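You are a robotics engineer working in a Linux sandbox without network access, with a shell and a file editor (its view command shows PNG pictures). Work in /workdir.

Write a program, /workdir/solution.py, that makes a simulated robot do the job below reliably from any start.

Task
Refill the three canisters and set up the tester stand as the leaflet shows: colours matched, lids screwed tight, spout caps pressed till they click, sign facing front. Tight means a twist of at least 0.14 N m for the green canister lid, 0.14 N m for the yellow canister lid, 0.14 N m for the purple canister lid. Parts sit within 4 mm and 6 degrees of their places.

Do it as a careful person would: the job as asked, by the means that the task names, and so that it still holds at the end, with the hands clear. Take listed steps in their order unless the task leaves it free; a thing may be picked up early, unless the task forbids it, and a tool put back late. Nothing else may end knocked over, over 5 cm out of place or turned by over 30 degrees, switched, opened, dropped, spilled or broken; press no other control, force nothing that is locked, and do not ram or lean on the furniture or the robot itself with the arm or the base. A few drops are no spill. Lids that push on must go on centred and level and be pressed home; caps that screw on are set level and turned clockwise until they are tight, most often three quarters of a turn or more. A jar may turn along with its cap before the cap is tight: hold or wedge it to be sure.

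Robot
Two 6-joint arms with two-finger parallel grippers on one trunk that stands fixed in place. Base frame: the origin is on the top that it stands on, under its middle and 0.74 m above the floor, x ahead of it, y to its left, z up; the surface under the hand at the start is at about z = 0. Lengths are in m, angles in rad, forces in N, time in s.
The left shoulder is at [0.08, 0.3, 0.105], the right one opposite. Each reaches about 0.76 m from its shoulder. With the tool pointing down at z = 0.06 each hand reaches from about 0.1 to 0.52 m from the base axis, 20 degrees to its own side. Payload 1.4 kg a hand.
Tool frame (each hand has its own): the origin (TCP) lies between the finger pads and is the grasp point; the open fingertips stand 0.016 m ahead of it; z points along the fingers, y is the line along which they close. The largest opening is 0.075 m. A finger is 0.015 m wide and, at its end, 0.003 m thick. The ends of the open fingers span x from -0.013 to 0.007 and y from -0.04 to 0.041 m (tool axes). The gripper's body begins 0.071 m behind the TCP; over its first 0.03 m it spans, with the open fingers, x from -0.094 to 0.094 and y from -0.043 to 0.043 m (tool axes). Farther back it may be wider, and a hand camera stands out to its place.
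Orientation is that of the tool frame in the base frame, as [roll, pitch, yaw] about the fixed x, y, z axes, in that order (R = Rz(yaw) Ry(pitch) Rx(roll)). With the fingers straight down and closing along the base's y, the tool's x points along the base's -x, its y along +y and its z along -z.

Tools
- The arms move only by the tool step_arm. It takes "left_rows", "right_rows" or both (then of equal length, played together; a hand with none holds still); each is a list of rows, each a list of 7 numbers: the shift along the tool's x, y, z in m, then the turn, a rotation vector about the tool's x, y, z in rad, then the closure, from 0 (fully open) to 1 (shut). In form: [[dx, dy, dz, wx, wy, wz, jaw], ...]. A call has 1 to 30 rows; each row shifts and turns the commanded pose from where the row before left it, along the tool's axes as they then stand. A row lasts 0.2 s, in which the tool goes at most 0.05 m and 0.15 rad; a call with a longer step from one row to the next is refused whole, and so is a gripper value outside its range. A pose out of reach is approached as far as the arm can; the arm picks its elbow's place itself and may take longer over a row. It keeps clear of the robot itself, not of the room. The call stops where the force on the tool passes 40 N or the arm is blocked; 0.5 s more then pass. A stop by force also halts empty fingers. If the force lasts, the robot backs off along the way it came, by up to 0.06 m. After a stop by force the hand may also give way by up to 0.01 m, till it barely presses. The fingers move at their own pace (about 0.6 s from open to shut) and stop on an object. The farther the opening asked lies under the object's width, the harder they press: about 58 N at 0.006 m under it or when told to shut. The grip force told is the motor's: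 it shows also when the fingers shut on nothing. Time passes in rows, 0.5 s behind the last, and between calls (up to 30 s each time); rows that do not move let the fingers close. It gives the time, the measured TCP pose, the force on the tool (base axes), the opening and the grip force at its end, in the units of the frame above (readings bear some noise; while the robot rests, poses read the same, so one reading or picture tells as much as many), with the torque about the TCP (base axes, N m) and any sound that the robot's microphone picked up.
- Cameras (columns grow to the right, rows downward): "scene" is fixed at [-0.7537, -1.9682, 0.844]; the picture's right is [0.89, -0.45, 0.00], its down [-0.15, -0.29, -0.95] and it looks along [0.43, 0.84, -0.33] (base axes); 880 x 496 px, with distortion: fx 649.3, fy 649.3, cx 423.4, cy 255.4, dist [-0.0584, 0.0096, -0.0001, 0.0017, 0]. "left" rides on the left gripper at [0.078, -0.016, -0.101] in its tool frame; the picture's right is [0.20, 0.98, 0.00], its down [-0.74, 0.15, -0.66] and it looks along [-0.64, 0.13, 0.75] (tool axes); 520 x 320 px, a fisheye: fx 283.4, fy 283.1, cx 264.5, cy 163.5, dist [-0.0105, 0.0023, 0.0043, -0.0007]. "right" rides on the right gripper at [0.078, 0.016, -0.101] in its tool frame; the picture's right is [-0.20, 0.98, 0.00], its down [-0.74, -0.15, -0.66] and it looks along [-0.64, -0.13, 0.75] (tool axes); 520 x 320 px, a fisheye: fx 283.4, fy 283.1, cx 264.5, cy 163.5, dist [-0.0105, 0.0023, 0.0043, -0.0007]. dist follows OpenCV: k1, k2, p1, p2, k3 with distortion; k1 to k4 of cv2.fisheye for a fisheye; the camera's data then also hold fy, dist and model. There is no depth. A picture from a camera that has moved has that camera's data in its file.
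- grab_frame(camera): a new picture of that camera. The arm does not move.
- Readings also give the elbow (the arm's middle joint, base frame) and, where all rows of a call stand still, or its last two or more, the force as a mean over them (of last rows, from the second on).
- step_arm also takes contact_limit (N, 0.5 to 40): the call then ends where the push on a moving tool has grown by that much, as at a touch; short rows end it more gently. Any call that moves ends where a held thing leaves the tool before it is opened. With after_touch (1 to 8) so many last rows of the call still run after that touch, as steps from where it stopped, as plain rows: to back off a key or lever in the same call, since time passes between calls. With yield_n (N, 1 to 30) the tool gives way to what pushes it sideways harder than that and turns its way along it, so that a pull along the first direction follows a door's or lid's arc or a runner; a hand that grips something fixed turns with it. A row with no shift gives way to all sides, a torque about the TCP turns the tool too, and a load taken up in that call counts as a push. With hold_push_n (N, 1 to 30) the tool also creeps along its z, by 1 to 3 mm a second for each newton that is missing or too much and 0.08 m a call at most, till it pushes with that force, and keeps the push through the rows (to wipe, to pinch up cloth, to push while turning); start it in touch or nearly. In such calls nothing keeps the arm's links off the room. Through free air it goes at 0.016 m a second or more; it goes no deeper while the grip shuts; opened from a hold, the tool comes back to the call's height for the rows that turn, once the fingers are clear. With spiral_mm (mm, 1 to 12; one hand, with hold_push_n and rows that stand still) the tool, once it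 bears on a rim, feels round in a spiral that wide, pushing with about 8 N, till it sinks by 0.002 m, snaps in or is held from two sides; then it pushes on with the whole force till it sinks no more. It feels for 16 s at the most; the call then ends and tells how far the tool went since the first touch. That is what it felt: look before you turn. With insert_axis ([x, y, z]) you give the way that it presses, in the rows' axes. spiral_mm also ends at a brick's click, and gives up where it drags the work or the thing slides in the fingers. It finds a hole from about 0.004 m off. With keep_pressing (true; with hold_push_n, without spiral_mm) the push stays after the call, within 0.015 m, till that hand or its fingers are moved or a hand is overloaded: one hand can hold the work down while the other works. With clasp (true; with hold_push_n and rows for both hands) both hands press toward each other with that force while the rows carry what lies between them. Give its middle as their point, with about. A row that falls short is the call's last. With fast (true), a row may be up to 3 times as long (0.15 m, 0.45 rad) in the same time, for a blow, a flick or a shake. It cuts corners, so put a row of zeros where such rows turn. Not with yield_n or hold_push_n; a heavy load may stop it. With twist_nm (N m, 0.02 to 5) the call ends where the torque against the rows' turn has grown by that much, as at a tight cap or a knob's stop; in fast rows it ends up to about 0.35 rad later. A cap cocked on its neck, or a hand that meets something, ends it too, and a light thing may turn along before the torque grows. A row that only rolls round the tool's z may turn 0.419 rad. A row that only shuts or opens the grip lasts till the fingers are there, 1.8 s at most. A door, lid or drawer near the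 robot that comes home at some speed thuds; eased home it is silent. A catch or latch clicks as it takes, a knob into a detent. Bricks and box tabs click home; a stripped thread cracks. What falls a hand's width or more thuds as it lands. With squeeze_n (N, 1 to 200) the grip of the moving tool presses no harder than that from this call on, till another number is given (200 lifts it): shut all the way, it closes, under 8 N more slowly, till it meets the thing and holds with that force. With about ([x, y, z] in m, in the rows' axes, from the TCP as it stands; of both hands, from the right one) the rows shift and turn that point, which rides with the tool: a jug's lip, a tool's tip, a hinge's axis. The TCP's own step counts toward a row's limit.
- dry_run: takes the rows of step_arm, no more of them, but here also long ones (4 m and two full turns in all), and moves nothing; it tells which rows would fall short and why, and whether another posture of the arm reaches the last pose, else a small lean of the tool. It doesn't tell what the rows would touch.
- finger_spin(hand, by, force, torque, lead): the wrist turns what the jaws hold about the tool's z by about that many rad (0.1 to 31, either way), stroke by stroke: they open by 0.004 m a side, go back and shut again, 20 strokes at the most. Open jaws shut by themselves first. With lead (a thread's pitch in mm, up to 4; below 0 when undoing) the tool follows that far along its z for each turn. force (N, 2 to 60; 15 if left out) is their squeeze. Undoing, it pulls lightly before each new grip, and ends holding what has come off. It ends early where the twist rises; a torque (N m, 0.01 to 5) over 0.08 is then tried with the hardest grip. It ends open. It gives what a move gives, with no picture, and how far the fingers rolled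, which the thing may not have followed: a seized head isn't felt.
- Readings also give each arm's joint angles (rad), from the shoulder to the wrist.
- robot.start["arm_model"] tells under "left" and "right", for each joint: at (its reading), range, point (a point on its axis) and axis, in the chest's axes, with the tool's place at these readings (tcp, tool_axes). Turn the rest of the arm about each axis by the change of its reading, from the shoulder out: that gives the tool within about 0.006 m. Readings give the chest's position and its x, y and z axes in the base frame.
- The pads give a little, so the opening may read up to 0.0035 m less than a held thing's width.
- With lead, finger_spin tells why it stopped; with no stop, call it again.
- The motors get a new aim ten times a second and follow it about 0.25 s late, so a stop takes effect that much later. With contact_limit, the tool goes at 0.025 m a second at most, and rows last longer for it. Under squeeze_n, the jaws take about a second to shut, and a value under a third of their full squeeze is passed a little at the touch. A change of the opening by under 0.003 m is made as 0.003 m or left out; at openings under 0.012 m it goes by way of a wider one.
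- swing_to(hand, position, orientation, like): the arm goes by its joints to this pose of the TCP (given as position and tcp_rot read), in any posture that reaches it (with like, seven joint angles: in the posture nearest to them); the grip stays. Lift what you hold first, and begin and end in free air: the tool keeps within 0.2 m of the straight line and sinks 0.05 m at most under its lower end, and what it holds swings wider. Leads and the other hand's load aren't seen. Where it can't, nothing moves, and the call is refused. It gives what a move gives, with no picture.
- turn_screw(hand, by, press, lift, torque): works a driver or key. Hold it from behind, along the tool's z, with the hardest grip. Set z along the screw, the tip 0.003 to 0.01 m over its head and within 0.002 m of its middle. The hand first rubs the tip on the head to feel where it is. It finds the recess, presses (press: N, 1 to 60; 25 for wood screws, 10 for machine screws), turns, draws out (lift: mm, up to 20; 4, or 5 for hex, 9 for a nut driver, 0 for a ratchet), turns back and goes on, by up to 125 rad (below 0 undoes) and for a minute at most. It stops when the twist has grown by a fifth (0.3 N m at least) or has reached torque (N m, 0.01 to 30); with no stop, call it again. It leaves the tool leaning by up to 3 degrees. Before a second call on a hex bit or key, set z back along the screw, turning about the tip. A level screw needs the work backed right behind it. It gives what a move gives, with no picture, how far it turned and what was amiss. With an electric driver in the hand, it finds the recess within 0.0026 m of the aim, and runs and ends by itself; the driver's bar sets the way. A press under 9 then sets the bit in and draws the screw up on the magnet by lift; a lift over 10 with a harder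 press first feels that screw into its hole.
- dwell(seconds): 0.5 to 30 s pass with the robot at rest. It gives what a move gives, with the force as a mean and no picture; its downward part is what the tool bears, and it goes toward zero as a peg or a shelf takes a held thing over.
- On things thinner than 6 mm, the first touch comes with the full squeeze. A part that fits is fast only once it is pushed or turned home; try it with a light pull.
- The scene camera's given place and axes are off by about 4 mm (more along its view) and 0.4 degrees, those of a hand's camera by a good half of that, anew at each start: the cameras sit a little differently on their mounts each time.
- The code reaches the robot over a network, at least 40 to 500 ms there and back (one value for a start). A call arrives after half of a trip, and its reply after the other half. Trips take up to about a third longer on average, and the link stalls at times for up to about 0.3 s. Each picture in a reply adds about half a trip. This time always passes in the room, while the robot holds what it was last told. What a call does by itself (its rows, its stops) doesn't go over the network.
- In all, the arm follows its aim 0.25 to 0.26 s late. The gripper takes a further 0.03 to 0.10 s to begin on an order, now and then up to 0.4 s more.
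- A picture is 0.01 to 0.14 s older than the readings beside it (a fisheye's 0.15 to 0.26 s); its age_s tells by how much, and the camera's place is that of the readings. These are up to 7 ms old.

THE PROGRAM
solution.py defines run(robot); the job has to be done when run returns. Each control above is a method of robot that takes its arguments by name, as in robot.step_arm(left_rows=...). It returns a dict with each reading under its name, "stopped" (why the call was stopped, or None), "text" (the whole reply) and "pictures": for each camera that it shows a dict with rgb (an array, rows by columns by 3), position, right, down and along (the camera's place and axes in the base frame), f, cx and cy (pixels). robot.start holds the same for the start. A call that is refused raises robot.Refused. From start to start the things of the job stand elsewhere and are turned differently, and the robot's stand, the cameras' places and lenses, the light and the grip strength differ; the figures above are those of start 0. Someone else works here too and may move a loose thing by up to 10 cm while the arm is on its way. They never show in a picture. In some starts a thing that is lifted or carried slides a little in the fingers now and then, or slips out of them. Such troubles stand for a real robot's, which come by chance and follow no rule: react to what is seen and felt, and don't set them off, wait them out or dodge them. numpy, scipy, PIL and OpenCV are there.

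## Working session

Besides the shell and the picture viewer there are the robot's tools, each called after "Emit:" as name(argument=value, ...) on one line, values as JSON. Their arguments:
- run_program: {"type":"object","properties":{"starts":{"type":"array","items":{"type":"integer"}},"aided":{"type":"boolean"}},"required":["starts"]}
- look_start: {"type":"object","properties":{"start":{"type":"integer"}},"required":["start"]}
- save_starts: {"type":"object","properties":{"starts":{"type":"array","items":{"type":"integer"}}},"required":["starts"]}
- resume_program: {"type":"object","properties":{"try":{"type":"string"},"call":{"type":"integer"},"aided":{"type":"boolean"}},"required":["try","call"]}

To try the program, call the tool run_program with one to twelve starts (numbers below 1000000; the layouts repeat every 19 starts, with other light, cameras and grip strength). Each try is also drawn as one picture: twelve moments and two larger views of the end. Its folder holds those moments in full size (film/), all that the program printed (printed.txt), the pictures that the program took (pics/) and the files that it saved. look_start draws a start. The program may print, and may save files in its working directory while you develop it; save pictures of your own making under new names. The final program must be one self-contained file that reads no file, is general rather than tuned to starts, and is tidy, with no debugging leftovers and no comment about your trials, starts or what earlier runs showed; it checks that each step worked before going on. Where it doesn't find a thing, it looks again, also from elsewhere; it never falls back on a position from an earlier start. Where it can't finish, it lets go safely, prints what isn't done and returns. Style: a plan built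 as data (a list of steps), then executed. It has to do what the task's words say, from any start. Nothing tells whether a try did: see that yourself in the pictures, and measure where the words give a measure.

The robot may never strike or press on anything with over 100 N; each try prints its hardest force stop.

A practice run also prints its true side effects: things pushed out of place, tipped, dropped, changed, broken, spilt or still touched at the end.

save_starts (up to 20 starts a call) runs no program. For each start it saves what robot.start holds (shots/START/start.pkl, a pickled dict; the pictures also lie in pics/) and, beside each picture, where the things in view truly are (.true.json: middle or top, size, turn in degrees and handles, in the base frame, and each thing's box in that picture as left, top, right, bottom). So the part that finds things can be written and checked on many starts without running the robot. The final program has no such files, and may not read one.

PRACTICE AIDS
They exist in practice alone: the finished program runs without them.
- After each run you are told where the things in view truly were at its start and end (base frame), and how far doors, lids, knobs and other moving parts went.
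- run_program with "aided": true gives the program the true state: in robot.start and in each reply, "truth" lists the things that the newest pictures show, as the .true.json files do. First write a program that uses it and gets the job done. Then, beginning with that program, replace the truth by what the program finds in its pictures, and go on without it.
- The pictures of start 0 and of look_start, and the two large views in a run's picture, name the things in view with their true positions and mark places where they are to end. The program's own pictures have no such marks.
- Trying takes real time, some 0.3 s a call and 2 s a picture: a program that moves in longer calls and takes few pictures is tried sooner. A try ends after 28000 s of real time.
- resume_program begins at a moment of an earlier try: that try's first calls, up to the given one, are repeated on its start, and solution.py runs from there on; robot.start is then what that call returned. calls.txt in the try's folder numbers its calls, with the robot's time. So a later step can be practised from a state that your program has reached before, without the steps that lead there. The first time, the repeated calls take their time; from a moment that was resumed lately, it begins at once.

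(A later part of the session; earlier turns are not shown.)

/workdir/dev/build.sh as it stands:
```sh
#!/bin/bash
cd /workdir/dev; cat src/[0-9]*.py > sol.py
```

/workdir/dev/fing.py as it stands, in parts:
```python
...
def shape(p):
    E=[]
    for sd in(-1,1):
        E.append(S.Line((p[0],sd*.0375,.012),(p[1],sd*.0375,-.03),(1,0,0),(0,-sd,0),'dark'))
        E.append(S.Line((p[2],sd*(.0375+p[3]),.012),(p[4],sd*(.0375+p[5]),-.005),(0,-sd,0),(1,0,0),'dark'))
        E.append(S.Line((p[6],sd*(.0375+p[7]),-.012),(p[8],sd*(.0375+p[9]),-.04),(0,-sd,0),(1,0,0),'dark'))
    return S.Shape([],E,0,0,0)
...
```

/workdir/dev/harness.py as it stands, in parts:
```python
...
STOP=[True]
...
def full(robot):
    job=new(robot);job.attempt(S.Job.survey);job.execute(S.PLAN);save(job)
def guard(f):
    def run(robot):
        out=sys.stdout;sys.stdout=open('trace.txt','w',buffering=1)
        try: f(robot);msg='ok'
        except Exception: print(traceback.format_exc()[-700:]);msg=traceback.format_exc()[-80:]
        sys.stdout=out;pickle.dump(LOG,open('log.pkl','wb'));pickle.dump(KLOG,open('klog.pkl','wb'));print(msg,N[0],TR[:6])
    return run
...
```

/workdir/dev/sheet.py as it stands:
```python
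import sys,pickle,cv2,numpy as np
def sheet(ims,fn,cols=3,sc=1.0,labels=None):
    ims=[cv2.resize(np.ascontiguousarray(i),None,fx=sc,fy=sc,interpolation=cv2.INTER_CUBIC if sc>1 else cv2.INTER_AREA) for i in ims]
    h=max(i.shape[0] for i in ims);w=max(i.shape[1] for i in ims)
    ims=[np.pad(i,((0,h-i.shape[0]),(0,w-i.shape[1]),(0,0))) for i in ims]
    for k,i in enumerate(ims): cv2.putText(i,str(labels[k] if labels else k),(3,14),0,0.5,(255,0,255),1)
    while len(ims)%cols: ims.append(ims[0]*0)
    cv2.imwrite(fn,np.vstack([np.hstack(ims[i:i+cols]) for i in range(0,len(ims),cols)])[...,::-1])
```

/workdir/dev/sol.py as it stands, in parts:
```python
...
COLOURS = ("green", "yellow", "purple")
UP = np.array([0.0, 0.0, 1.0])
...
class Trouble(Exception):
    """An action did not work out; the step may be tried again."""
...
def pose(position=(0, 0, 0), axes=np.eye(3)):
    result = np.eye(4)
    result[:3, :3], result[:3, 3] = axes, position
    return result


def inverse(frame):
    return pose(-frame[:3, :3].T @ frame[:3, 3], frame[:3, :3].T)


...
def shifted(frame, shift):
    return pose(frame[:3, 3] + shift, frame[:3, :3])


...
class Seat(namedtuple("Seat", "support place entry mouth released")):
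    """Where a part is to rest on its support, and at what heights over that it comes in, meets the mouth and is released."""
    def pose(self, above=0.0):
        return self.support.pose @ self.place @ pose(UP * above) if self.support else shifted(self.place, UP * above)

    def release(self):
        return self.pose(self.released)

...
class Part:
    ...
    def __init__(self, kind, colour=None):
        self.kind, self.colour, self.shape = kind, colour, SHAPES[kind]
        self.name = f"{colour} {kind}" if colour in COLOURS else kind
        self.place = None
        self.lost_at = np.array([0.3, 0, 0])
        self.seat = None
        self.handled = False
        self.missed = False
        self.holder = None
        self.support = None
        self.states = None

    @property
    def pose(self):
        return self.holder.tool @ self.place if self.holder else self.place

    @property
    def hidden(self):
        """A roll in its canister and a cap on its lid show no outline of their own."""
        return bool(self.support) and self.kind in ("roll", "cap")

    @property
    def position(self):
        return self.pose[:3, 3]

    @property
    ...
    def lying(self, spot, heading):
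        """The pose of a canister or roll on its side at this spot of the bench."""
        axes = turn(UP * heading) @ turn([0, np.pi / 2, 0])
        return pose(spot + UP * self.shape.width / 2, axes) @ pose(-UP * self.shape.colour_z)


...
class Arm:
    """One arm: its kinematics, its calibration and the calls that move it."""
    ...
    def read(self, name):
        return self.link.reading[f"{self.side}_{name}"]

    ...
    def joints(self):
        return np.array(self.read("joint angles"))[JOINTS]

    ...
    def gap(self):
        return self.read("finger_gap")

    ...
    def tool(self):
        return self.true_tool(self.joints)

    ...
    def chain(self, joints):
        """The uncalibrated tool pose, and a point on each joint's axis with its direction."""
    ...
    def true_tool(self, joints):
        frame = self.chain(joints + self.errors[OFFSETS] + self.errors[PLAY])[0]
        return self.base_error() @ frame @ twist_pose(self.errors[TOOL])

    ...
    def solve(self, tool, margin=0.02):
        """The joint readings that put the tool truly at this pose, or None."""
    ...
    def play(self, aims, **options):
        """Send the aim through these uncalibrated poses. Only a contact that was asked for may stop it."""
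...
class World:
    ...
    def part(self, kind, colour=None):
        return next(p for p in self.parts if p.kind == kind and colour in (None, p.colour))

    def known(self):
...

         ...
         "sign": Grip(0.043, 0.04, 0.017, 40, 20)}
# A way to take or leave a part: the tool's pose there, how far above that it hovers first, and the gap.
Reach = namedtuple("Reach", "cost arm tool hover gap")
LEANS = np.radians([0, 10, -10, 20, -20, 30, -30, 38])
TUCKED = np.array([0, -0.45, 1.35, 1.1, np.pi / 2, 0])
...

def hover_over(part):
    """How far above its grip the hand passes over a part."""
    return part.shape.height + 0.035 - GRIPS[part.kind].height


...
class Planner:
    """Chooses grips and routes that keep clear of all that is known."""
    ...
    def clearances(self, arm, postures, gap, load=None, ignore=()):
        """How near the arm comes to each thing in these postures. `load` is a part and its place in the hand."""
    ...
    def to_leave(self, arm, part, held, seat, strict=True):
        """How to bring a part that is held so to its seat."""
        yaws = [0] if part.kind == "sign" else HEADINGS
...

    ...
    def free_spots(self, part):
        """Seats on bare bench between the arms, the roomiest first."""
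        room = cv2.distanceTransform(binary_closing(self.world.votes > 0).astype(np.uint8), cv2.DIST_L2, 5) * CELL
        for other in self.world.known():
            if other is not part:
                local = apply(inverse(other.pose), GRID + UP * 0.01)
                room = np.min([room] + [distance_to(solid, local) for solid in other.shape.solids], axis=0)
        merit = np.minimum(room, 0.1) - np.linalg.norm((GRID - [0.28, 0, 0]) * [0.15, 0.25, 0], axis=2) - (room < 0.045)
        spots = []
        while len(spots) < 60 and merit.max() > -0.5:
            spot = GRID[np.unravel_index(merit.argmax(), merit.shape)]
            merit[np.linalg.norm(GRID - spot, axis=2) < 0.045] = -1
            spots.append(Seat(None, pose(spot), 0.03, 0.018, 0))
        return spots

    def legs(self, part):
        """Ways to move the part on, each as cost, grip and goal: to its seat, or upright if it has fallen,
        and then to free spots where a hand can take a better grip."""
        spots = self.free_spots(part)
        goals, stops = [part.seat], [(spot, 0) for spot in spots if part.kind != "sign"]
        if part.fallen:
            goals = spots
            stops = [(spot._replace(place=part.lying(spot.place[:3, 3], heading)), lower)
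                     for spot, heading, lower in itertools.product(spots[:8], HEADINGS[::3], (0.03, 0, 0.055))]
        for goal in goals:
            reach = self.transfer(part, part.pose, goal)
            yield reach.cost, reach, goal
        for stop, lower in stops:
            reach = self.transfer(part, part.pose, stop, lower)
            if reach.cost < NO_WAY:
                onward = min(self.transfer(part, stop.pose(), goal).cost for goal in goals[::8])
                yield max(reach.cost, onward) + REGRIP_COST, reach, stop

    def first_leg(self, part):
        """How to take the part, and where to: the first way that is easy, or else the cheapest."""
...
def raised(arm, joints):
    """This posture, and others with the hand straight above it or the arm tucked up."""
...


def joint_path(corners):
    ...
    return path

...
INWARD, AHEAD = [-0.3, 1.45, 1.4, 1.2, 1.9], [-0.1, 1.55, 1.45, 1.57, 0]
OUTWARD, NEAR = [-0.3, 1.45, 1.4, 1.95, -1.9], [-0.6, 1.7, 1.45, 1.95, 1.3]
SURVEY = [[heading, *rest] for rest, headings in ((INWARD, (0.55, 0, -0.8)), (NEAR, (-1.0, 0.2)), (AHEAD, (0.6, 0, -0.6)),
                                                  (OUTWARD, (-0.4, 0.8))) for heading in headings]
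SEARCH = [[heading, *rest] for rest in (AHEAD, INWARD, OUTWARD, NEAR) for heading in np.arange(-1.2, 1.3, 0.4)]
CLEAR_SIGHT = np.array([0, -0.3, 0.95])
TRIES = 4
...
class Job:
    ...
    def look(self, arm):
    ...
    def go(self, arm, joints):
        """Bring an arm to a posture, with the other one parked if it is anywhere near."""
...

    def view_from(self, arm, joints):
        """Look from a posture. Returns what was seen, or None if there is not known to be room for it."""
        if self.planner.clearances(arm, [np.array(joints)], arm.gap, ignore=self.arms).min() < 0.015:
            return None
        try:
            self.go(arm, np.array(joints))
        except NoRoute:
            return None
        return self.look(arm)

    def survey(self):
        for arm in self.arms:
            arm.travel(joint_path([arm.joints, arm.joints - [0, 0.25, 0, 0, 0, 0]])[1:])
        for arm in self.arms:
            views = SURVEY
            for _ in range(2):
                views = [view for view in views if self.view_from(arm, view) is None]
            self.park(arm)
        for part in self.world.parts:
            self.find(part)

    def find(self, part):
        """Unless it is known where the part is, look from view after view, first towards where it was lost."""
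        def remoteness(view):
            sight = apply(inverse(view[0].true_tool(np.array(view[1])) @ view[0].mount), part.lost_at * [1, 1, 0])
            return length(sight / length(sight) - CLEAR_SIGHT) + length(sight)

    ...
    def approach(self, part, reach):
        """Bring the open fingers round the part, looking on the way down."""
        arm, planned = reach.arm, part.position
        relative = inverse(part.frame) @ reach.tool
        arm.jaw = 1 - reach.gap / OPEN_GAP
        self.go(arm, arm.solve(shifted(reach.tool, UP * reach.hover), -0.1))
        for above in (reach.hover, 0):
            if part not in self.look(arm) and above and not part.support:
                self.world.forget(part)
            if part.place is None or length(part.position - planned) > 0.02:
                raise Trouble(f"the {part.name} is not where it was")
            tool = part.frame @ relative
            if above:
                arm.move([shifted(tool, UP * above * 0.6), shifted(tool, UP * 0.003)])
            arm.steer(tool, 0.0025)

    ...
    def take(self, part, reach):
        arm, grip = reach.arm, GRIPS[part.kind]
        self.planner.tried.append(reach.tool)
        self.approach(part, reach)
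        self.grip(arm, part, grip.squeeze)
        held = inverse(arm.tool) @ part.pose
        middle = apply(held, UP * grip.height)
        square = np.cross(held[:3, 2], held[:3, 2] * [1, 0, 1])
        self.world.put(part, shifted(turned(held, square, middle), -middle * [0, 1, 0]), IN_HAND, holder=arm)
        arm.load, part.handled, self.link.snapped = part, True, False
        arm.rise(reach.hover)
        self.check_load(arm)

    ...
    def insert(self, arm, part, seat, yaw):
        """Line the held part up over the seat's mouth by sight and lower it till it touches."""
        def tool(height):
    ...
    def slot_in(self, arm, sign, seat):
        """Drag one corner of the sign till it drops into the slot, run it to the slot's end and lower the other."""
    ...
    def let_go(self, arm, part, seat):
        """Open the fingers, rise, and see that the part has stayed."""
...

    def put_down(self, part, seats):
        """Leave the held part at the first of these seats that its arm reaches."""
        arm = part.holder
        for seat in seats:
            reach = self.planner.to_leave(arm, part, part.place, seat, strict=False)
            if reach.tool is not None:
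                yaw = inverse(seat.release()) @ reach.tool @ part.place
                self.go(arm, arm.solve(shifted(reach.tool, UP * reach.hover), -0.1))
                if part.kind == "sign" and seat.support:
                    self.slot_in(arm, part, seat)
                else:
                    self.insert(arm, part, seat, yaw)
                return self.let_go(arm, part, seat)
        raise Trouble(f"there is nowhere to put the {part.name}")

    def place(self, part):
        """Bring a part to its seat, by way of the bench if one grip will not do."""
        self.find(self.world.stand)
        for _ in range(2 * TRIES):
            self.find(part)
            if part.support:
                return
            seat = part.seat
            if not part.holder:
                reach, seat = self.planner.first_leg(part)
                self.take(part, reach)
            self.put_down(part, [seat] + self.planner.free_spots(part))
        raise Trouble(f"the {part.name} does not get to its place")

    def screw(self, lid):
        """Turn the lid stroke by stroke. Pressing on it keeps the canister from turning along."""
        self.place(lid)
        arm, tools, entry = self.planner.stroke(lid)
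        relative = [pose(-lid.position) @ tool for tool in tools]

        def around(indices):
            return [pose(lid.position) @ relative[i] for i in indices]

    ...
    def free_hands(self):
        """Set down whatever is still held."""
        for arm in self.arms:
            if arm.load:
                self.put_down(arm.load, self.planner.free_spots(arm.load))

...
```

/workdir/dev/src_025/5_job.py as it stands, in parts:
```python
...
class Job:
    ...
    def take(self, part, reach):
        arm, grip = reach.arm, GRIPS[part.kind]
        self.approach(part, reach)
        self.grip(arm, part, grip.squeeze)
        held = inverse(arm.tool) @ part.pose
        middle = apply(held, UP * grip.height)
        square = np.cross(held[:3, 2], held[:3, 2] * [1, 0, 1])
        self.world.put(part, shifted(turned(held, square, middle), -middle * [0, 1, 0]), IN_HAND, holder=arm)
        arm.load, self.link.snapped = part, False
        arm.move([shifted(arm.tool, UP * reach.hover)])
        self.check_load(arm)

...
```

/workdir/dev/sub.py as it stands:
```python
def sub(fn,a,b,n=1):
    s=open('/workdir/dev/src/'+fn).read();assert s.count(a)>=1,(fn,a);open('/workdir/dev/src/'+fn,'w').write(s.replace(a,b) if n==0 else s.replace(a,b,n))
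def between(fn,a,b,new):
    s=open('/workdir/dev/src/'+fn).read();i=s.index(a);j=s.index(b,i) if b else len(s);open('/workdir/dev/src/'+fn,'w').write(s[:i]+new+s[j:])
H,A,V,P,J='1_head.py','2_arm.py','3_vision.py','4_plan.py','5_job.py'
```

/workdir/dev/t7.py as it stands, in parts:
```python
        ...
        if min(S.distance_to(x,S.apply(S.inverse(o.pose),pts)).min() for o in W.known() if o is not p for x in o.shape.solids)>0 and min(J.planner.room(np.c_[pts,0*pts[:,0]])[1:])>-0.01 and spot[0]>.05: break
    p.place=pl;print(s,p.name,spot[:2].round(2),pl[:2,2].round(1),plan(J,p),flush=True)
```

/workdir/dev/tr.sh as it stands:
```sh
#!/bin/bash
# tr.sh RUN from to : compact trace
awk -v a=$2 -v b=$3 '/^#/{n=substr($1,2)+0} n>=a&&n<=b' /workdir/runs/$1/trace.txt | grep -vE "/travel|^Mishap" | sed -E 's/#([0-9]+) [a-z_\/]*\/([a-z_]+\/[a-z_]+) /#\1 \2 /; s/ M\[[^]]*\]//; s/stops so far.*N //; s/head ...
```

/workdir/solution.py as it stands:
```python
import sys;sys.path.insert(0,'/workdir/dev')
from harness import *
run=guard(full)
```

```bash
cd /workdir/dev; cat > t13.py <<'EOF'
import sys,re
src=open('t7.py').read()
only=set(map(int,sys.argv[3:]))
src=src.replace("p.place=pl;print(","p.place=pl\n    if k in only: print(")
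import dbg
S=dbg.S
_r=S.Planner.route
import numpy as np,itertools
def route(self,arm,goal):
    try: return _r(self,arm,goal)
    except S.NoRoute:
        load=arm.load and (arm.load,arm.load.place)
        names=['bench','wall','ahead','pole','own']+[q.name for q in self.world.known() if not q.holder for _ in q.shape.solids]+['other']
        ends=self.clearances(arm,[arm.joints,goal],arm.gap,load)
        print('NOROUTE',arm.side,arm.joints.round(2),goal.round(2),'load',bool(load),'gap',arm.gap,{n:round(float(v),3) for n,v in zip(names,ends) if v<.01})
        for c in S.raised(arm,goal):
            r=self.clearances(arm,S.joint_path([goal,c]),arm.gap,load);print('   goal up',c.round(2),{n:round(float(v),3) for n,v in zip(names,r) if v<.006})
        if load:
          for c in S.raised(arm,arm.joints):
            r=self.clearances(arm,S.joint_path([arm.joints,c]),arm.gap,load);print('   start up',c.round(2),{n:round(float(v),3) for n,v in zip(names,r) if v<.006})
        raise
S.Planner.route=route
exec(src)
EOF
(python3 t13.py 1 16 8 12 > /tmp/a.txt &  python3 t13.py 2 16 4 6 10 > /tmp/b.txt; wait); cat /tmp/a.txt /tmp/b.txt
```

```text
NOROUTE left [1.16 0.32 1.56 1.35 1.05 1.39] [ 1.09  0.24  1.43  1.36  2.08 -1.82] load True gap 0.0749 {}
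   goal up [ 1.09  0.24  1.43  1.36  2.08 -1.82] {}
   goal up [ 1.09  0.1   1.41  1.3   1.98 -1.82] {}
   goal up [ 1.09 -0.07  1.39  1.24  1.85 -1.82] {}
   goal up [ 1.09 -0.45  1.35  1.1   1.57 -1.82] {}
   start up [1.16 0.32 1.56 1.35 1.05 1.39] {}
   start up [1.16 0.16 1.52 1.3  1.16 1.39] {'pole': 0.006}
   start up [ 1.16 -0.03  1.47  1.24  1.29  1.39] {'pole': -0.023}
   start up [ 1.16 -0.45  1.35  1.1   1.57  1.39] {'pole': -0.034}
   start up [1.16 0.32 1.4  1.51 1.05 1.39] {}
5 yellow roll [ 0.42 -0.03] [0.1 1. ] l  -96/ 38>  15/-52 c5.3 up | FAIL no clear route for the left arm t4
NOROUTE right [ 0.26  0.59  1.2   1.36  1.57 -0.69] [1.4  0.56 1.4  1.44 1.62 1.4 ] load True gap 0.0751 {}
   goal up [1.4  0.56 1.4  1.44 1.62 1.4 ] {}
   goal up [1.4  0.36 1.39 1.37 1.61 1.4 ] {}
   goal up [1.4  0.11 1.38 1.29 1.6  1.4 ] {'pole': -0.024}
   goal up [ 1.4  -0.45  1.35  1.1   1.57  1.4 ] {'pole': -0.051}
   start up [ 0.26  0.59  1.2   1.36  1.57 -0.69] {}
   start up [ 0.26  0.38  1.23  1.3   1.57 -0.69] {}
   start up [ 0.26  0.12  1.27  1.24  1.57 -0.69] {}
   start up [ 0.26 -0.45  1.35  1.1   1.57 -0.69] {}
0 green roll [ 0.45 -0.22] [0.6 0.8] FAIL no clear route for the right arm t7
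NOROUTE right [ 1.43  0.15  1.9   0.43  1.48 -0.11] [1.1  0.63 1.45 1.   0.67 1.66] load True gap 0.0749 {}
   goal up [1.1  0.63 1.45 1.   0.67 1.66] {}
   goal up [1.1  0.41 1.43 1.02 0.85 1.66] {}
   goal up [1.1  0.14 1.4  1.04 1.07 1.66] {}
   goal up [ 1.1  -0.45  1.35  1.1   1.57  1.66] {'pole': -0.016}
   goal up [1.1  0.6  1.34 1.14 0.67 1.66] {}
   goal up [1.1  0.59 1.19 1.29 0.67 1.66] {}
   goal up [1.1  0.63 0.93 1.51 0.67 1.66] {}
   start up [ 1.43  0.15  1.9   0.43  1.48 -0.11] {}
   start up [ 1.43  0.03  1.79  0.56  1.5  -0.11] {}
   start up [ 1.43 -0.12  1.65  0.73  1.52 -0.11] {'pole': 0.005}
   start up [ 1.43 -0.45  1.35  1.1   1.57 -0.11] {'pole': -0.02}
   start up [ 1.43  0.13  1.77  0.59  1.48 -0.11] {}
   start up [ 1.43  0.13  1.61  0.75  1.48 -0.11] {}
   start up [ 1.43  0.16  1.37  0.95  1.48 -0.11] {}
15 green roll [ 0.19 -0.22] [-0.8  0.5] r  -32/ 10>  90/  9 c2.0 LAID | FAIL no clear route for the right arm t13
NOROUTE left [ 1.46  0.76  0.9   1.31  1.56 -0.08] [ 1.48 -0.36  2.38  1.15  1.88  0.68] load True gap 0.0749 {'pole': 0.002}
   goal up [ 1.48 -0.36  2.38  1.15  1.88  0.68] {}
   goal up [ 1.48 -0.38  2.18  1.14  1.82  0.68] {'pole': 0.005}
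   goal up [ 1.48 -0.4   1.92  1.13  1.74  0.68] {'pole': -0.005}
   goal up [ 1.48 -0.45  1.35  1.1   1.57  0.68] {'pole': -0.027}
   goal up [ 1.48 -0.38  2.24  1.32  1.88  0.68] {}
   goal up [ 1.48 -0.38  2.07  1.48  1.88  0.68] {}
   start up [ 1.46  0.76  0.9   1.31  1.56 -0.08] {'pole': 0.002}
   start up [ 1.46  0.51  0.99  1.27  1.56 -0.08] {'pole': 0.002}
   start up [ 1.46  0.21  1.1   1.21  1.56 -0.08] {'pole': 0.002}
   start up [ 1.46 -0.45  1.35  1.1   1.57 -0.08] {'pole': -0.028}
15 green roll [ 0.11 -0.16] [ 0. -1.] FAIL no clear route for the left arm t18
NOROUTE left [1.13 0.02 2.05 0.95 1.24 1.93] [ 1.28 -0.3   2.63 -0.41  1.79  0.08] load True gap 0.0749 {}
   goal up [ 1.28 -0.3   2.63 -0.41  1.79  0.08] {}
   goal up [ 1.28 -0.33  2.38 -0.11  1.75  0.08] {}
   goal up [ 1.28 -0.37  2.06  0.27  1.69  0.08] {}
   goal up [ 1.28 -0.45  1.35  1.1   1.57  0.08] {}
   goal up [ 1.28 -0.38  2.51 -0.2   1.79  0.08] {}
   goal up [ 1.28 -0.42  2.37 -0.02  1.79  0.08] {}
   goal up [ 1.28 -0.43  2.18  0.18  1.79  0.08] {}
   start up [1.13 0.02 2.05 0.95 1.24 1.93] {}
   start up [ 1.13 -0.08  1.91  0.98  1.31  1.93] {}
   start up [ 1.13 -0.19  1.73  1.02  1.39  1.93] {}
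   start up [ 1.13 -0.45  1.35  1.1   1.57  1.93] {'pole': -0.006}
   start up [ 1.13 -0.01  1.91  1.11  1.24  1.93] {}
   start up [ 1.13 -0.01  1.76  1.27  1.24  1.93] {}
   start up [1.13 0.02 1.52 1.48 1.24 1.93] {}
5 purple roll [ 0.41 -0.23] [-0.3  1. ] r  107/  0>  45/  0 c1.4 LAID | FAIL no clear route for the left arm t23
```

```bash
cd /workdir/dev; cat > e5.py <<'EOF'
from sub import *
between(J,'''    def put_down(self''','''    def screw(self''','''    def put_down(self, part, seats):
        """Leave the held part at the first of these seats that its arm reaches, or else on the bench."""
        arm = part.holder
        for seat in seats + self.planner.free_spots(part) + [bench_seat(part.taken_from)]:
            reach = self.planner.to_leave(arm, part, part.place, seat, strict=False)
            if reach.tool is not None and self.gets_to(arm, reach.posture):
                if part.kind == "sign" and seat.support:
                    self.slot_in(arm, part, seat)
                else:
                    self.insert(arm, part, seat, inverse(seat.release()) @ reach.tool @ part.place)
                return self.let_go(arm, part, seat)
        raise Trouble(f"there is nowhere to put the {part.name}")

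    def place(self, part):
        """Bring a part to its seat, by way of the bench if one grip will not do."""
        self.find(self.world.stand)
        for _ in range(2 * TRIES):
            self.find(part)
            if part.support:
                return
            seat = part.seat
            if not part.holder:
                reach, seat = self.planner.first_leg(part)
                self.take(part, reach)
            self.put_down(part, [seat])
        raise Trouble(f"the {part.name} does not get to its place")

''')
sub(J,"self.put_down(arm.load, self.planner.free_spots(arm.load))","self.put_down(arm.load, [])")
between(J,'''    def view_from(self''','''    def survey(self''','''    def gets_to(self, arm, joints):
        """Go to a posture if there is a route to it. Returns whether there was."""
        try:
            self.go(arm, joints)
        except NoRoute:
            return False
        return True

    def view_from(self, arm, joints):
        """Look from a posture. Returns whether there was room for that."""
        roomy = self.planner.clearances(arm, [joints], arm.gap, ignore=self.arms).min() > 0.015
        if not (roomy and self.gets_to(arm, joints)):
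            return False
        self.look(arm)
        return True

''')
sub(J,"views = [view for view in views if self.view_from(arm, view) is None]","views = [view for view in views if not self.view_from(arm, view)]")
sub(J,"view[0].true_tool(np.array(view[1]))","view[0].true_tool(view[1])")
between(J,"SURVEY = ","CLEAR_SIGHT",'''SURVEY = [np.r_[heading, rest] for rest, headings in ((INWARD, (0.55, 0, -0.8)), (NEAR, (-1.0, 0.2)), (AHEAD, (0.6, 0, -0.6)),
                                                      (OUTWARD, (-0.4, 0.8))) for heading in headings]
SEARCH = [np.r_[heading, rest] for rest in (AHEAD, INWARD, OUTWARD, NEAR) for heading in np.arange(-1.2, 1.3, 0.4)]
''')
sub(J,"self.go(arm, arm.solve(shifted(reach.tool, UP * reach.hover), -0.1))","self.go(arm, reach.posture)",0)
sub(J,"        arm.load, part.handled, self.link.snapped = part, True, False\n","        arm.load, self.link.snapped = part, False\n")
sub(J,"        held = inverse(arm.tool) @ part.pose\n","        part.taken_from, held = part.frame, inverse(arm.tool) @ part.pose\n")
sub(H,"        self.handled = False\n","        self.taken_from = None\n")
sub(H,'''    @property
    def hidden(self):''','''    @property
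    def handled(self):
        return self.taken_from is not None

    @property
    def hidden(self):''')
sub(P,'''# A way to take or leave a part: the tool's pose there, how far above that it hovers first, and the gap.
Reach = namedtuple("Reach", "cost arm tool hover gap")
''','')
sub(P,'''def hover_over(part):''','''class Reach(namedtuple("Reach", "cost arm tool hover gap")):
    """A way to take or leave a part: the tool's pose there, how far above that it hovers first, and the gap."""

    @property
    def posture(self):
        return self.arm.solve(shifted(self.tool, UP * self.hover), -0.1)


def bench_seat(place):
    return Seat(None, place, 0.03, 0.018, 0)


def hover_over(part):''')
sub(P,"spots.append(Seat(None, pose(spot), 0.03, 0.018, 0))","spots.append(bench_seat(pose(spot)))")
sub(P,"(spot._replace(place=part.lying(spot.place[:3, 3], heading)), lower)","(bench_seat(part.lying(spot.place[:3, 3], heading)), lower)")
EOF
python3 e5.py; ./build.sh; cat dbg.py | head -60
```

```text
import pickle,cv2,numpy as np,time
import sol as S
from sheet import sheet
np.set_printoptions(precision=4,suppress=True,linewidth=170)
class FakeRobot:
    class Refused(Exception):pass
    def __init__(s,start):s.start=start
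def draw(W,arm,pic,seen,sc=1.5):
    im=pic.data['rgb'].copy();e=cv2.morphologyEx(pic.blocked.astype(np.uint8),cv2.MORPH_GRADIENT,np.ones((2,2)))>0;im[e]=(255,255,0)
    im=cv2.resize(im,None,fx=sc,fy=sc,interpolation=cv2.INTER_CUBIC)
    for p in W.parts:
        if p.place is None or p.holder not in(None,arm):continue
        v=S.inverse(arm.camera)@p.pose;o=pic.outline(p,v,W.in_the_way(arm,p,v))
        if not len(o.pixels):continue
        d,ok=pic.find_edges(o,2)
        for u,k,e in zip(o.pixels,ok,d):cv2.circle(im,tuple(np.round((u+.5)*sc-.5).astype(int).tolist()),1,((0,255,255) if p in seen else (0,0,255)) if k and abs(e)<.8 else (255,0,0),-1)
    return im
def tname(p): return {'canister':f'{p.colour} wipes canister','roll':f'{p.colour} banded wipes roll','lid':f'{p.colour} canister lid','cap':f'{p.colour} spout cap','sign':'tester sign'}.get(p.kind)

def upgrade(W):
    fresh=S.World(W.arms)
    for p,q in zip(W.parts,fresh.parts):
        p.shape=S.SHAPES[p.kind];p.seat=q.seat and q.seat._replace(support=W.parts[fresh.parts.index(q.seat.support)])
        for k,v in q.__dict__.items():p.__dict__.setdefault(k,v)
```

```bash
cd /workdir/dev; cat >> dbg.py <<'EOF'
        if p.__dict__.pop('handled',False) and p.taken_from is None: p.taken_from=np.eye(4)
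EOF
cat > drop.py <<'EOF'
import sys;sys.path.insert(0,'/workdir/dev')
from harness import *
import harness
STOP[0]=False
_tr=S.Arm.travel
DROP={}
def travel(self,path):
    p=self.load
    if p is not None and DROP.get(p.name):
        k=max(1,int(len(path)*DROP.pop(p.name)))
        self.play([self.chain(j)[0] for j in path[:k]])
        self.jaw=float(1-(self.gap+.006)/.075)
        print('DROPPING',p.name,self.tool[:3,3])
        self.play([self.chain(j)[0] for j in path[k:k+3]]);self.jaw=1.
        self.play([self.aim])
        raise S.Trouble('dropped on purpose')
    return _tr(self,path)
S.Arm.travel=travel
def f(robot):
    rng=np.random.default_rng(int(abs(robot.start['left_position'][0])*1e4)+int(abs(robot.start['right_position'][1])*1e4))
    for kind in ('canister','roll','lid','cap'):
        DROP[f'{S.COLOURS[rng.integers(3)]} {kind}']=rng.uniform(.2,.85)
    print(DROP)
    full(robot)
run=guard(f)
EOF
cp drop.py ../solution.py
```

```text
(no output)
```

Emit:
run_program(starts=[32,3,6], aided=true)

```text
start 32: the program ran to its end; ended at 1035 s after 580 calls; force stops 0; side effects: none; picture: runs/042_start32/film.png
truly, at the start (base frame, m): green wipes canister middle [0.462, 0.223, 0.05], turned -102.0 degrees; green banded wipes roll middle [0.438, -0.188, 0.051], turned 77.0 degrees; yellow wipes canister middle [0.523, 0.312, 0.05], turned -48.0 degrees; yellow banded wipes roll middle [0.444, -0.027, 0.051], turned 95.0 degrees; purple wipes canister middle [0.415, 0.126, 0.05], turned -91.0 degrees; purple banded wipes roll middle [0.163, -0.202, 0.051], turned -144.0 degrees; tester sign middle [0.163, -0.07, 0.028], turned -99.0 degrees; green canister lid middle [0.164, 0.283, 0.012], turned -77.0 degrees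; green spout cap middle [0.265, -0.27, 0.007], turned -13.0 degrees; yellow canister lid middle [0.328, 0.153, 0.012], turned -8.0 degrees; yellow spout cap middle [0.395, -0.419, 0.007], turned 69.0 degrees; purple canister lid middle [0.183, 0.12, 0.012], turned -82.0 degrees; purple spout cap middle [0.249, -0.437, 0.007], turned 50.0 degrees; tester stand leaflet middle [0.606, -0.142, 0.133], turned -94.0 degrees; slotted block middle [0.163, -0.07, 0.008], turned -99.0 degrees; black end cap middle [0.315, -0.625, 0.009], turned -98.0 degrees
truly, at the end (base frame, m): green wipes canister middle [0.578, 0.148, 0.027], turned 128.0 degrees; green banded wipes roll middle [0.438, -0.188, 0.051], turned 77.0 degrees; yellow wipes canister middle [0.336, -0.071, 0.056], turned -98.0 degrees; yellow banded wipes roll middle [0.336, -0.07, 0.061], turned 149.0 degrees; purple wipes canister middle [0.337, -0.165, 0.056], turned 29.0 degrees; purple banded wipes roll middle [0.337, -0.164, 0.061], turned -71.0 degrees; tester sign middle [0.27, -0.07, 0.029], turned -90.0 degrees; green canister lid middle [0.164, 0.283, 0.012], turned -77.0 degrees; green spout cap middle [0.265, -0.27, 0.007], turned -13.0 degrees; yellow canister lid middle [0.201, 0.042, 0.012], turned -88.0 degrees; yellow spout cap middle [0.395, -0.419, 0.007], turned 69.0 degrees; purple canister lid middle [0.337, -0.165, 0.104], turned -49.0 degrees; purple spout cap middle [0.337, -0.165, 0.117], turned 160.0 degrees
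ok 580 ['51:dropped on purpose', '55: way to bring the green canister to its place', '56: way to bring the green canister to its place', '57: way to bring the green canister to its place', '111:l; the commanded pose is now the measured one', '129:dropped on purpose']

start 3: the program ran to its end; ended at 1956 s after 847 calls; force stops 0; side effects: none; picture: runs/042_start3/film.png
truly, at the start (base frame, m): green wipes canister middle [0.452, 0.226, 0.05], turned -97.0 degrees; green banded wipes roll middle [0.199, -0.396, 0.051], turned -108.0 degrees; yellow wipes canister middle [0.418, 0.368, 0.05], turned -47.0 degrees; yellow banded wipes roll middle [0.432, -0.244, 0.051], turned -25.0 degrees; purple wipes canister middle [0.399, 0.128, 0.05], turned -7.0 degrees; purple banded wipes roll middle [0.13, -0.084, 0.051], turned 84.0 degrees; tester sign middle [0.207, 0.022, 0.028], turned -82.0 degrees; green canister lid middle [0.198, 0.336, 0.012], turned 50.0 degrees; green spout cap middle [0.236, -0.262, 0.007], turned 9.0 degrees; yellow canister lid middle [0.211, 0.166, 0.012], turned -68.0 degrees; yellow spout cap middle [0.362, -0.281, 0.007], turned -58.0 degrees; purple canister lid middle [0.367, 0.27, 0.012], turned -103.0 degrees; purple spout cap middle [0.386, -0.388, 0.007], turned -34.0 degrees; tester stand leaflet middle [0.595, -0.143, 0.133], turned -84.0 degrees; slotted block middle [0.207, 0.022, 0.008], turned -82.0 degrees; black end cap middle [0.315, -0.625, 0.009], turned -98.0 degrees
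truly, at the end (base frame, m): green wipes canister middle [0.336, 0.024, 0.056], turned -64.0 degrees; yellow wipes canister middle [0.336, -0.069, 0.056], turned 61.0 degrees; purple wipes canister middle [0.336, -0.166, 0.056], turned 179.0 degrees; purple banded wipes roll middle [0.333, -0.118, 0.045], turned 92.0 degrees; tester sign middle [0.269, -0.07, 0.029], turned -90.0 degrees; green canister lid middle [0.336, 0.024, 0.104], turned 97.0 degrees; green spout cap middle [0.336, 0.024, 0.117], turned -171.0 degrees; yellow canister lid middle [0.336, -0.069, 0.104], turned 84.0 degrees; yellow spout cap middle [0.336, -0.069, 0.117], turned -13.0 degrees; purple canister lid middle [0.367, 0.27, 0.012], turned -103.0 degrees; purple spout cap middle [0.386, -0.388, 0.007], turned -34.0 degrees
ok 847 ['47:dropped on purpose', '53:the green canister is not where it was', '146:the purple canister is not where it was', '283:dropped on purpose', '388:the purple roll is nowhere to be seen', '492:the purple roll is nowhere to be seen']

start 6: the program ran to its end; ended at 2507 s after 1142 calls; force stops 1, the hardest at 40 N; side effects: testers stopper green on the floor; picture: runs/042_start6/film.png
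truly, at the start (base frame, m): green wipes canister middle [0.531, 0.343, 0.05], turned -74.0 degrees; green banded wipes roll middle [0.5, -0.331, 0.051], turned 117.0 degrees; yellow wipes canister middle [0.408, 0.517, 0.05], turned 124.0 degrees; yellow banded wipes roll middle [0.344, -0.207, 0.051], turned 96.0 degrees; purple wipes canister middle [0.399, 0.294, 0.05], turned 7.0 degrees; purple banded wipes roll middle [0.145, 0.005, 0.051], turned -149.0 degrees; tester sign middle [0.184, 0.157, 0.028], turned -74.0 degrees; green canister lid middle [0.196, 0.453, 0.012], turned -121.0 degrees; green spout cap middle [0.215, -0.107, 0.007], turned 130.0 degrees; yellow canister lid middle [0.285, 0.288, 0.012], turned -96.0 degrees; yellow spout cap middle [0.352, -0.135, 0.007], turned -176.0 degrees; purple canister lid middle [0.306, 0.412, 0.012], turned -100.0 degrees; purple spout cap middle [0.319, -0.308, 0.007], turned -120.0 degrees; black end cap middle [0.315, -0.475, 0.009], turned -98.0 degrees; slotted block middle [0.184, 0.157, 0.008], turned -74.0 degrees; blue label back middle [0.355, -0.575, 0.009], turned -86.0 degrees
truly, at the end (base frame, m): green wipes canister middle [0.336, 0.176, 0.056], turned 48.0 degrees; green banded wipes roll middle [0.337, 0.176, 0.061], turned -31.0 degrees; yellow wipes canister middle [0.336, 0.081, 0.056], turned 108.0 degrees; purple wipes canister middle [0.336, -0.014, 0.056], turned 174.0 degrees; tester sign middle [0.27, 0.08, 0.029], turned -90.0 degrees; green canister lid middle [0.336, 0.176, 0.104], turned -73.0 degrees; green spout cap middle [0.007, 0.669, -0.733], turned -120.0 degrees; yellow canister lid middle [0.336, 0.081, 0.104], turned 63.0 degrees; yellow spout cap middle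 [0.336, 0.081, 0.117], turned -160.0 degrees; purple canister lid middle [0.336, -0.014, 0.104], turned -53.0 degrees; purple spout cap middle [0.336, -0.014, 0.117], turned 148.0 degrees; black end cap middle [0.315, -0.475, 0.009], turned -98.0 degrees; slotted block middle [0.173, 0.154, 0.008], turned -83.0 degrees
ok 1142 ['80:dropped on purpose', '100:right arm was stopped at the end of its reach', '163:dropped on purpose', '337:dropped on purpose', '466:the yellow lid is not where it was', '479:); the commanded pose is now the measured one']
```

```bash
cd /workdir/runs; for r in 042_start32 042_start3 042_start6; do echo "=== $r"; grep -E "^(==|!!|DROP|Not done|\{)" $r/trace.txt | cut -c1-130 | uniq -c | awk '{$1=($1>1?"x"$1:"");print}' ; done
```

```text
=== 042_start32
 {'green canister': 0.501725847859151, 'yellow roll': 0.32069237939355416, 'yellow lid': 0.38345017961229466, 'purple cap': 0.57065
 == survey [] after call 0 t=0
 == place ['green canister'] after call 37 t=72
 DROPPING green canister [0.3973 0.1587 0.2528]
 !! TROUBLE dropped on purpose
x3 !! TROUBLE no way to bring the green canister to its place
 Not done: place the green canister
 == free_hands [] after call 57 t=103
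 == place ['yellow canister'] after call 58 t=106
 == place ['purple canister'] after call 79 t=132
 Not done: place the green roll
 == free_hands [] after call 101 t=162
 == place ['yellow roll'] after call 101 t=162
 !! TROUBLE the right arm was stopped in row 2 (right hand): the held thing left the tool; the commanded pose is now the measured o
 DROPPING yellow roll [ 0.3999 -0.0416 0.1814]
 !! TROUBLE dropped on purpose
 == place ['purple roll'] after call 159 t=249
 !! TROUBLE the right arm was stopped in row 5 (right hand): the held thing left the tool; the commanded pose is now the measured o
 Not done: place the green lid
 == free_hands [] after call 200 t=313
 Not done: screw the green lid
 == free_hands [] after call 200 t=313
 == place ['yellow lid'] after call 200 t=313
 DROPPING yellow lid [0.2319 0.0762 0.0832]
 !! TROUBLE dropped on purpose
x2 !! TROUBLE the yellow lid is not where it was
 !! TROUBLE no clear route for the right arm
 !! TROUBLE the yellow lid is not where it was
 Not done: place the yellow lid
 == free_hands [] after call 401 t=813
 Not done: screw the yellow lid
 == free_hands [] after call 404 t=816
 == place ['purple lid'] after call 404 t=816
 == screw ['purple lid'] after call 425 t=839
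 Not done: place the green cap
 == free_hands [] after call 484 t=926
 Not done: press the green cap
 == free_hands [] after call 484 t=926
 Not done: place the yellow cap
 == free_hands [] after call 484 t=926
 Not done: press the yellow cap
 == free_hands [] after call 484 t=926
 == place ['purple cap'] after call 484 t=926
 DROPPING purple cap [ 0.338 -0.2965 0.1246]
 !! TROUBLE dropped on purpose
 == press ['purple cap'] after call 523 t=976
 == place ['sign'] after call 534 t=988
 == straighten ['sign'] after call 569 t=1021
 == stand_back [] after call 579 t=1030
=== 042_start3
 {'green canister': 0.48041510377421554, 'purple roll': 0.6461408459176622, 'purple lid': 0.3380905180993125, 'purple cap': 0.37752
 == survey [] after call 0 t=0
 == place ['green canister'] after call 37 t=84
 DROPPING green canister [0.3748 0.1172 0.2255]
 !! TROUBLE dropped on purpose
 !! TROUBLE the green canister is not where it was
 == place ['yellow canister'] after call 125 t=270
 == place ['purple canister'] after call 144 t=301
 !! TROUBLE the purple canister is not where it was
 == place ['green roll'] after call 230 t=481
 == place ['yellow roll'] after call 252 t=520
 == place ['purple roll'] after call 272 t=549
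 DROPPING purple roll [ 0.2722 -0.1232 0.2057]
 !! TROUBLE dropped on purpose
x3 !! TROUBLE the purple roll is nowhere to be seen
 Not done: place the purple roll
 == free_hands [] after call 601 t=1548
 == place ['green lid'] after call 602 t=1550
 == screw ['green lid'] after call 622 t=1578
 == place ['yellow lid'] after call 680 t=1674
 == screw ['yellow lid'] after call 701 t=1705
 Not done: place the purple lid
 == free_hands [] after call 754 t=1804
 Not done: screw the purple lid
 == free_hands [] after call 754 t=1804
 == place ['green cap'] after call 754 t=1804
 == press ['green cap'] after call 775 t=1837
 == place ['yellow cap'] after call 785 t=1858
 == press ['yellow cap'] after call 806 t=1892
 Not done: place the purple cap
 == free_hands [] after call 814 t=1903
 Not done: press the purple cap
 == free_hands [] after call 814 t=1903
 == place ['sign'] after call 814 t=1903
 == straighten ['sign'] after call 846 t=1950
 == stand_back [] after call 846 t=1950
=== 042_start6
 {'yellow canister': 0.7083039662570845, 'green roll': 0.493799421744209, 'yellow lid': 0.27710951350852453, 'green cap': 0.4238310
 == survey [] after call 0 t=0
 == place ['green canister'] after call 47 t=103
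 == place ['yellow canister'] after call 67 t=130
 DROPPING yellow canister [0.3729 0.1404 0.2469]
 !! TROUBLE dropped on purpose
 !! TROUBLE the right arm was stopped at the end of its reach
 == place ['purple canister'] after call 128 t=227
 == place ['green roll'] after call 148 t=260
 DROPPING green roll [ 0.3376 -0.1429 0.1934]
 !! TROUBLE dropped on purpose
 == place ['yellow roll'] after call 206 t=357
 == place ['purple roll'] after call 227 t=388
 == place ['green lid'] after call 249 t=423
 == screw ['green lid'] after call 268 t=450
 == place ['yellow lid'] after call 326 t=541
 DROPPING yellow lid [0.3536 0.2699 0.1893]
 !! TROUBLE dropped on purpose
 !! TROUBLE the yellow lid is not where it was
 == screw ['yellow lid'] after call 471 t=944
 !! TROUBLE the left arm was stopped in row 1 (left hand): the force on the tool passed its limit at 40 N (the readings are from af
x2 !! TROUBLE the fingers missed the yellow lid
 == place ['purple lid'] after call 560 t=1060
 == screw ['purple lid'] after call 581 t=1090
 == place ['green cap'] after call 642 t=1182
 DROPPING green cap [ 0.2937 -0.0079 0.1484]
 !! TROUBLE dropped on purpose
x3 !! TROUBLE the green cap is nowhere to be seen
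 Not done: place the green cap
 == free_hands [] after call 1040 t=2357
 Not done: press the green cap
 == free_hands [] after call 1041 t=2359
 == place ['yellow cap'] after call 1041 t=2359
 == press ['yellow cap'] after call 1063 t=2396
 == place ['purple cap'] after call 1073 t=2410
 == press ['purple cap'] after call 1097 t=2440
 == place ['sign'] after call 1109 t=2461
 == straighten ['sign'] after call 1141 t=2501
 == stand_back [] after call 1141 t=2501
```

View /workdir/runs/042_start32/film.png

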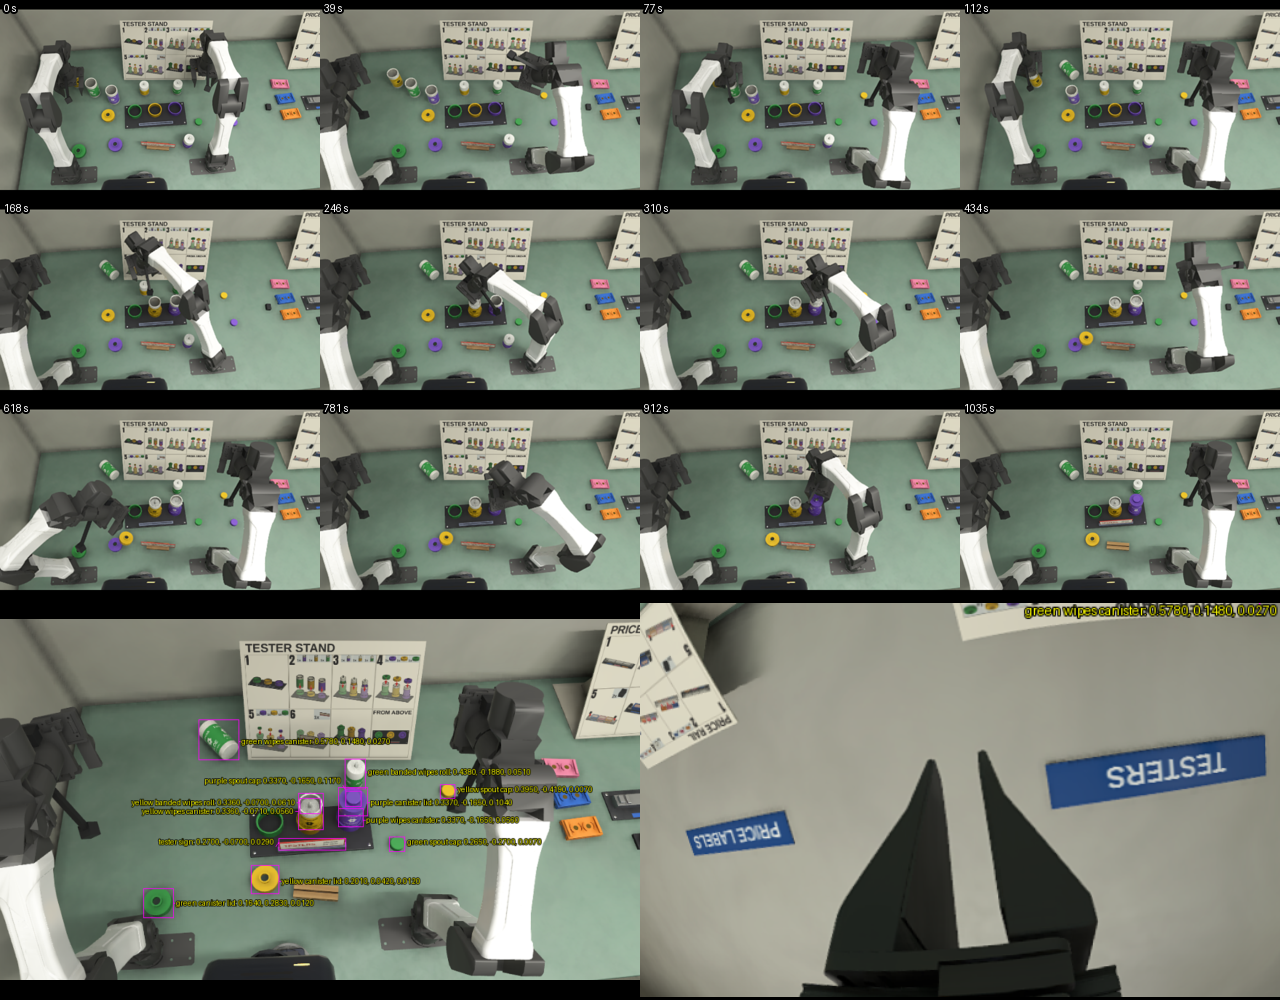

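```bash
cd /workdir/dev; ./tr.sh 042_start32 200 401 170 | grep -vE "look [lr] d[0-9./]+ \[[^]]*\]$" | awk 'NR<30 || /ylid|TROUBLE|dwell/' | head -70
```

```text
#200 look r d4.6/0.39 [ sta ylid ycan pcan grol ycap] seat[-0. 0. -0.] tilt[0. 0.] true[0.337, -0.166, 0.061] tilt0
Not done: place the green lid
== free_hands [] after call 200 t=313
Not done: screw the green lid
== free_hands [] after call 200 t=313
== place ['yellow lid'] after call 200 t=313
#203 look l d2.9/0.60 [ sta ylid ycan grol] true[0.328, 0.153, 0.012] tilt0
#204 approach/move 2 l p[325.7 152.2 20.4] F[-0. 0. 0.] g74.9/0.0 
#205 steer/move 1 l p[325.6 151.4 18.8] F[0. 1. 4.] g74.9/0.0 
#206 steer/move 1 l p[325.9 152.  18.8] F[ 2. -2. 6.] g74.9/0.0 
#207 look l d3.6/0.97 [ sta ylid] true[0.328, 0.153, 0.012] tilt0
#208 steer/move 1 l p[322.4 152.2 15.2] F[-2. 0. 4.] g74.9/0.1 
#209 steer/move 1 l p[322.7 152.3 15.8] F[-3. -0. 2.] g74.9/0.1 
#210 grip/set_gap 1 {'squeeze_n': 20} l p[324.8 153.7 15.5] F[-1. 0. 3.] g60.8/16.5 
#211 rise/move 2 l p[331.1 150.1 52.2] F[-2. 1. -2.] g60.8/16.2 
#212 look l d1.8/0.24 [ sta ylid ycan grol] held[-4.3 0.1 5.9] true[0.334, 0.148, 0.048] tilt2
#213 gets_to/go 6 l p[231.9 76.2 83.2] F[ 2. -2. 0.] g60.8/16.9 
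DROPPING yellow lid [0.2319 0.0762 0.0832]
#214 gets_to/go 3 l p[176.3 56.3 101.7] F[ 2. -2. 1.] g66.8/0.1 
#215 gets_to/go 1 l p[173.4 56.8 102.2] F[ 1. -0. 0.] g0.0/24.8 
!! TROUBLE dropped on purpose
#216 attempt/recover dwell {'seconds': 0.5} l p[173.4 56.8 102.2] F[ 1. -0. -1.] g0.0/24.0 
#216 attempt/recover dwell {'seconds': 0.5} r p[ 305.8 -319.9 393. ] F[ 1. 1. -0.] g58.0/0.1 
#217 recover/set_gap 1 l p[173.4 56.8 102.2] F[-0. -0. 1.] g74.9/0.1 
#218 attempt/recover 1 l p[173.9 57. 102.2] F[1. 0. 0.] g74.9/0.1 
#219 rise/move 1 l p[173.  58.8 140.8] F[-1. 2. -2.] g74.9/0.0 
   REFIT yellow lid False
   REFIT yellow lid False
   REFIT yellow lid False
#276 look r d1.5/0.59 [ sta plid ycan pcan gcap rsig ylid] true[0.207, 0.07, 0.02] tilt17
!! TROUBLE the yellow lid is not where it was
#279 attempt/recover dwell {'seconds': 0.5} l p[314.6 318.3 399.3] F[ 0. -1. -1.] g74.9/0.1 
#279 attempt/recover dwell {'seconds': 0.5} r p[209.3 58.5 66.5] F[-0. -3. -0.] g74.9/0.0 
#349 look l d2.5/0.42 [ sta plid gcan ycan rsig ylid] true[0.207, 0.07, 0.02] tilt17
!! TROUBLE the yellow lid is not where it was
#353 attempt/recover dwell {'seconds': 0.5} l p[311.5 321.7 401.8] F[-0. -1. -2.] g74.9/0.1 
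#353 attempt/recover dwell {'seconds': 0.5} r p[214.7 69.5 72.2] F[ 0. -1. -0.] g74.9/0.1 
!! TROUBLE no clear route for the right arm
#398 look l d1.7/0.28 [ sta plid gcan ycan rsig ylid] true[0.207, 0.07, 0.02] tilt17
!! TROUBLE the yellow lid is not where it was
```

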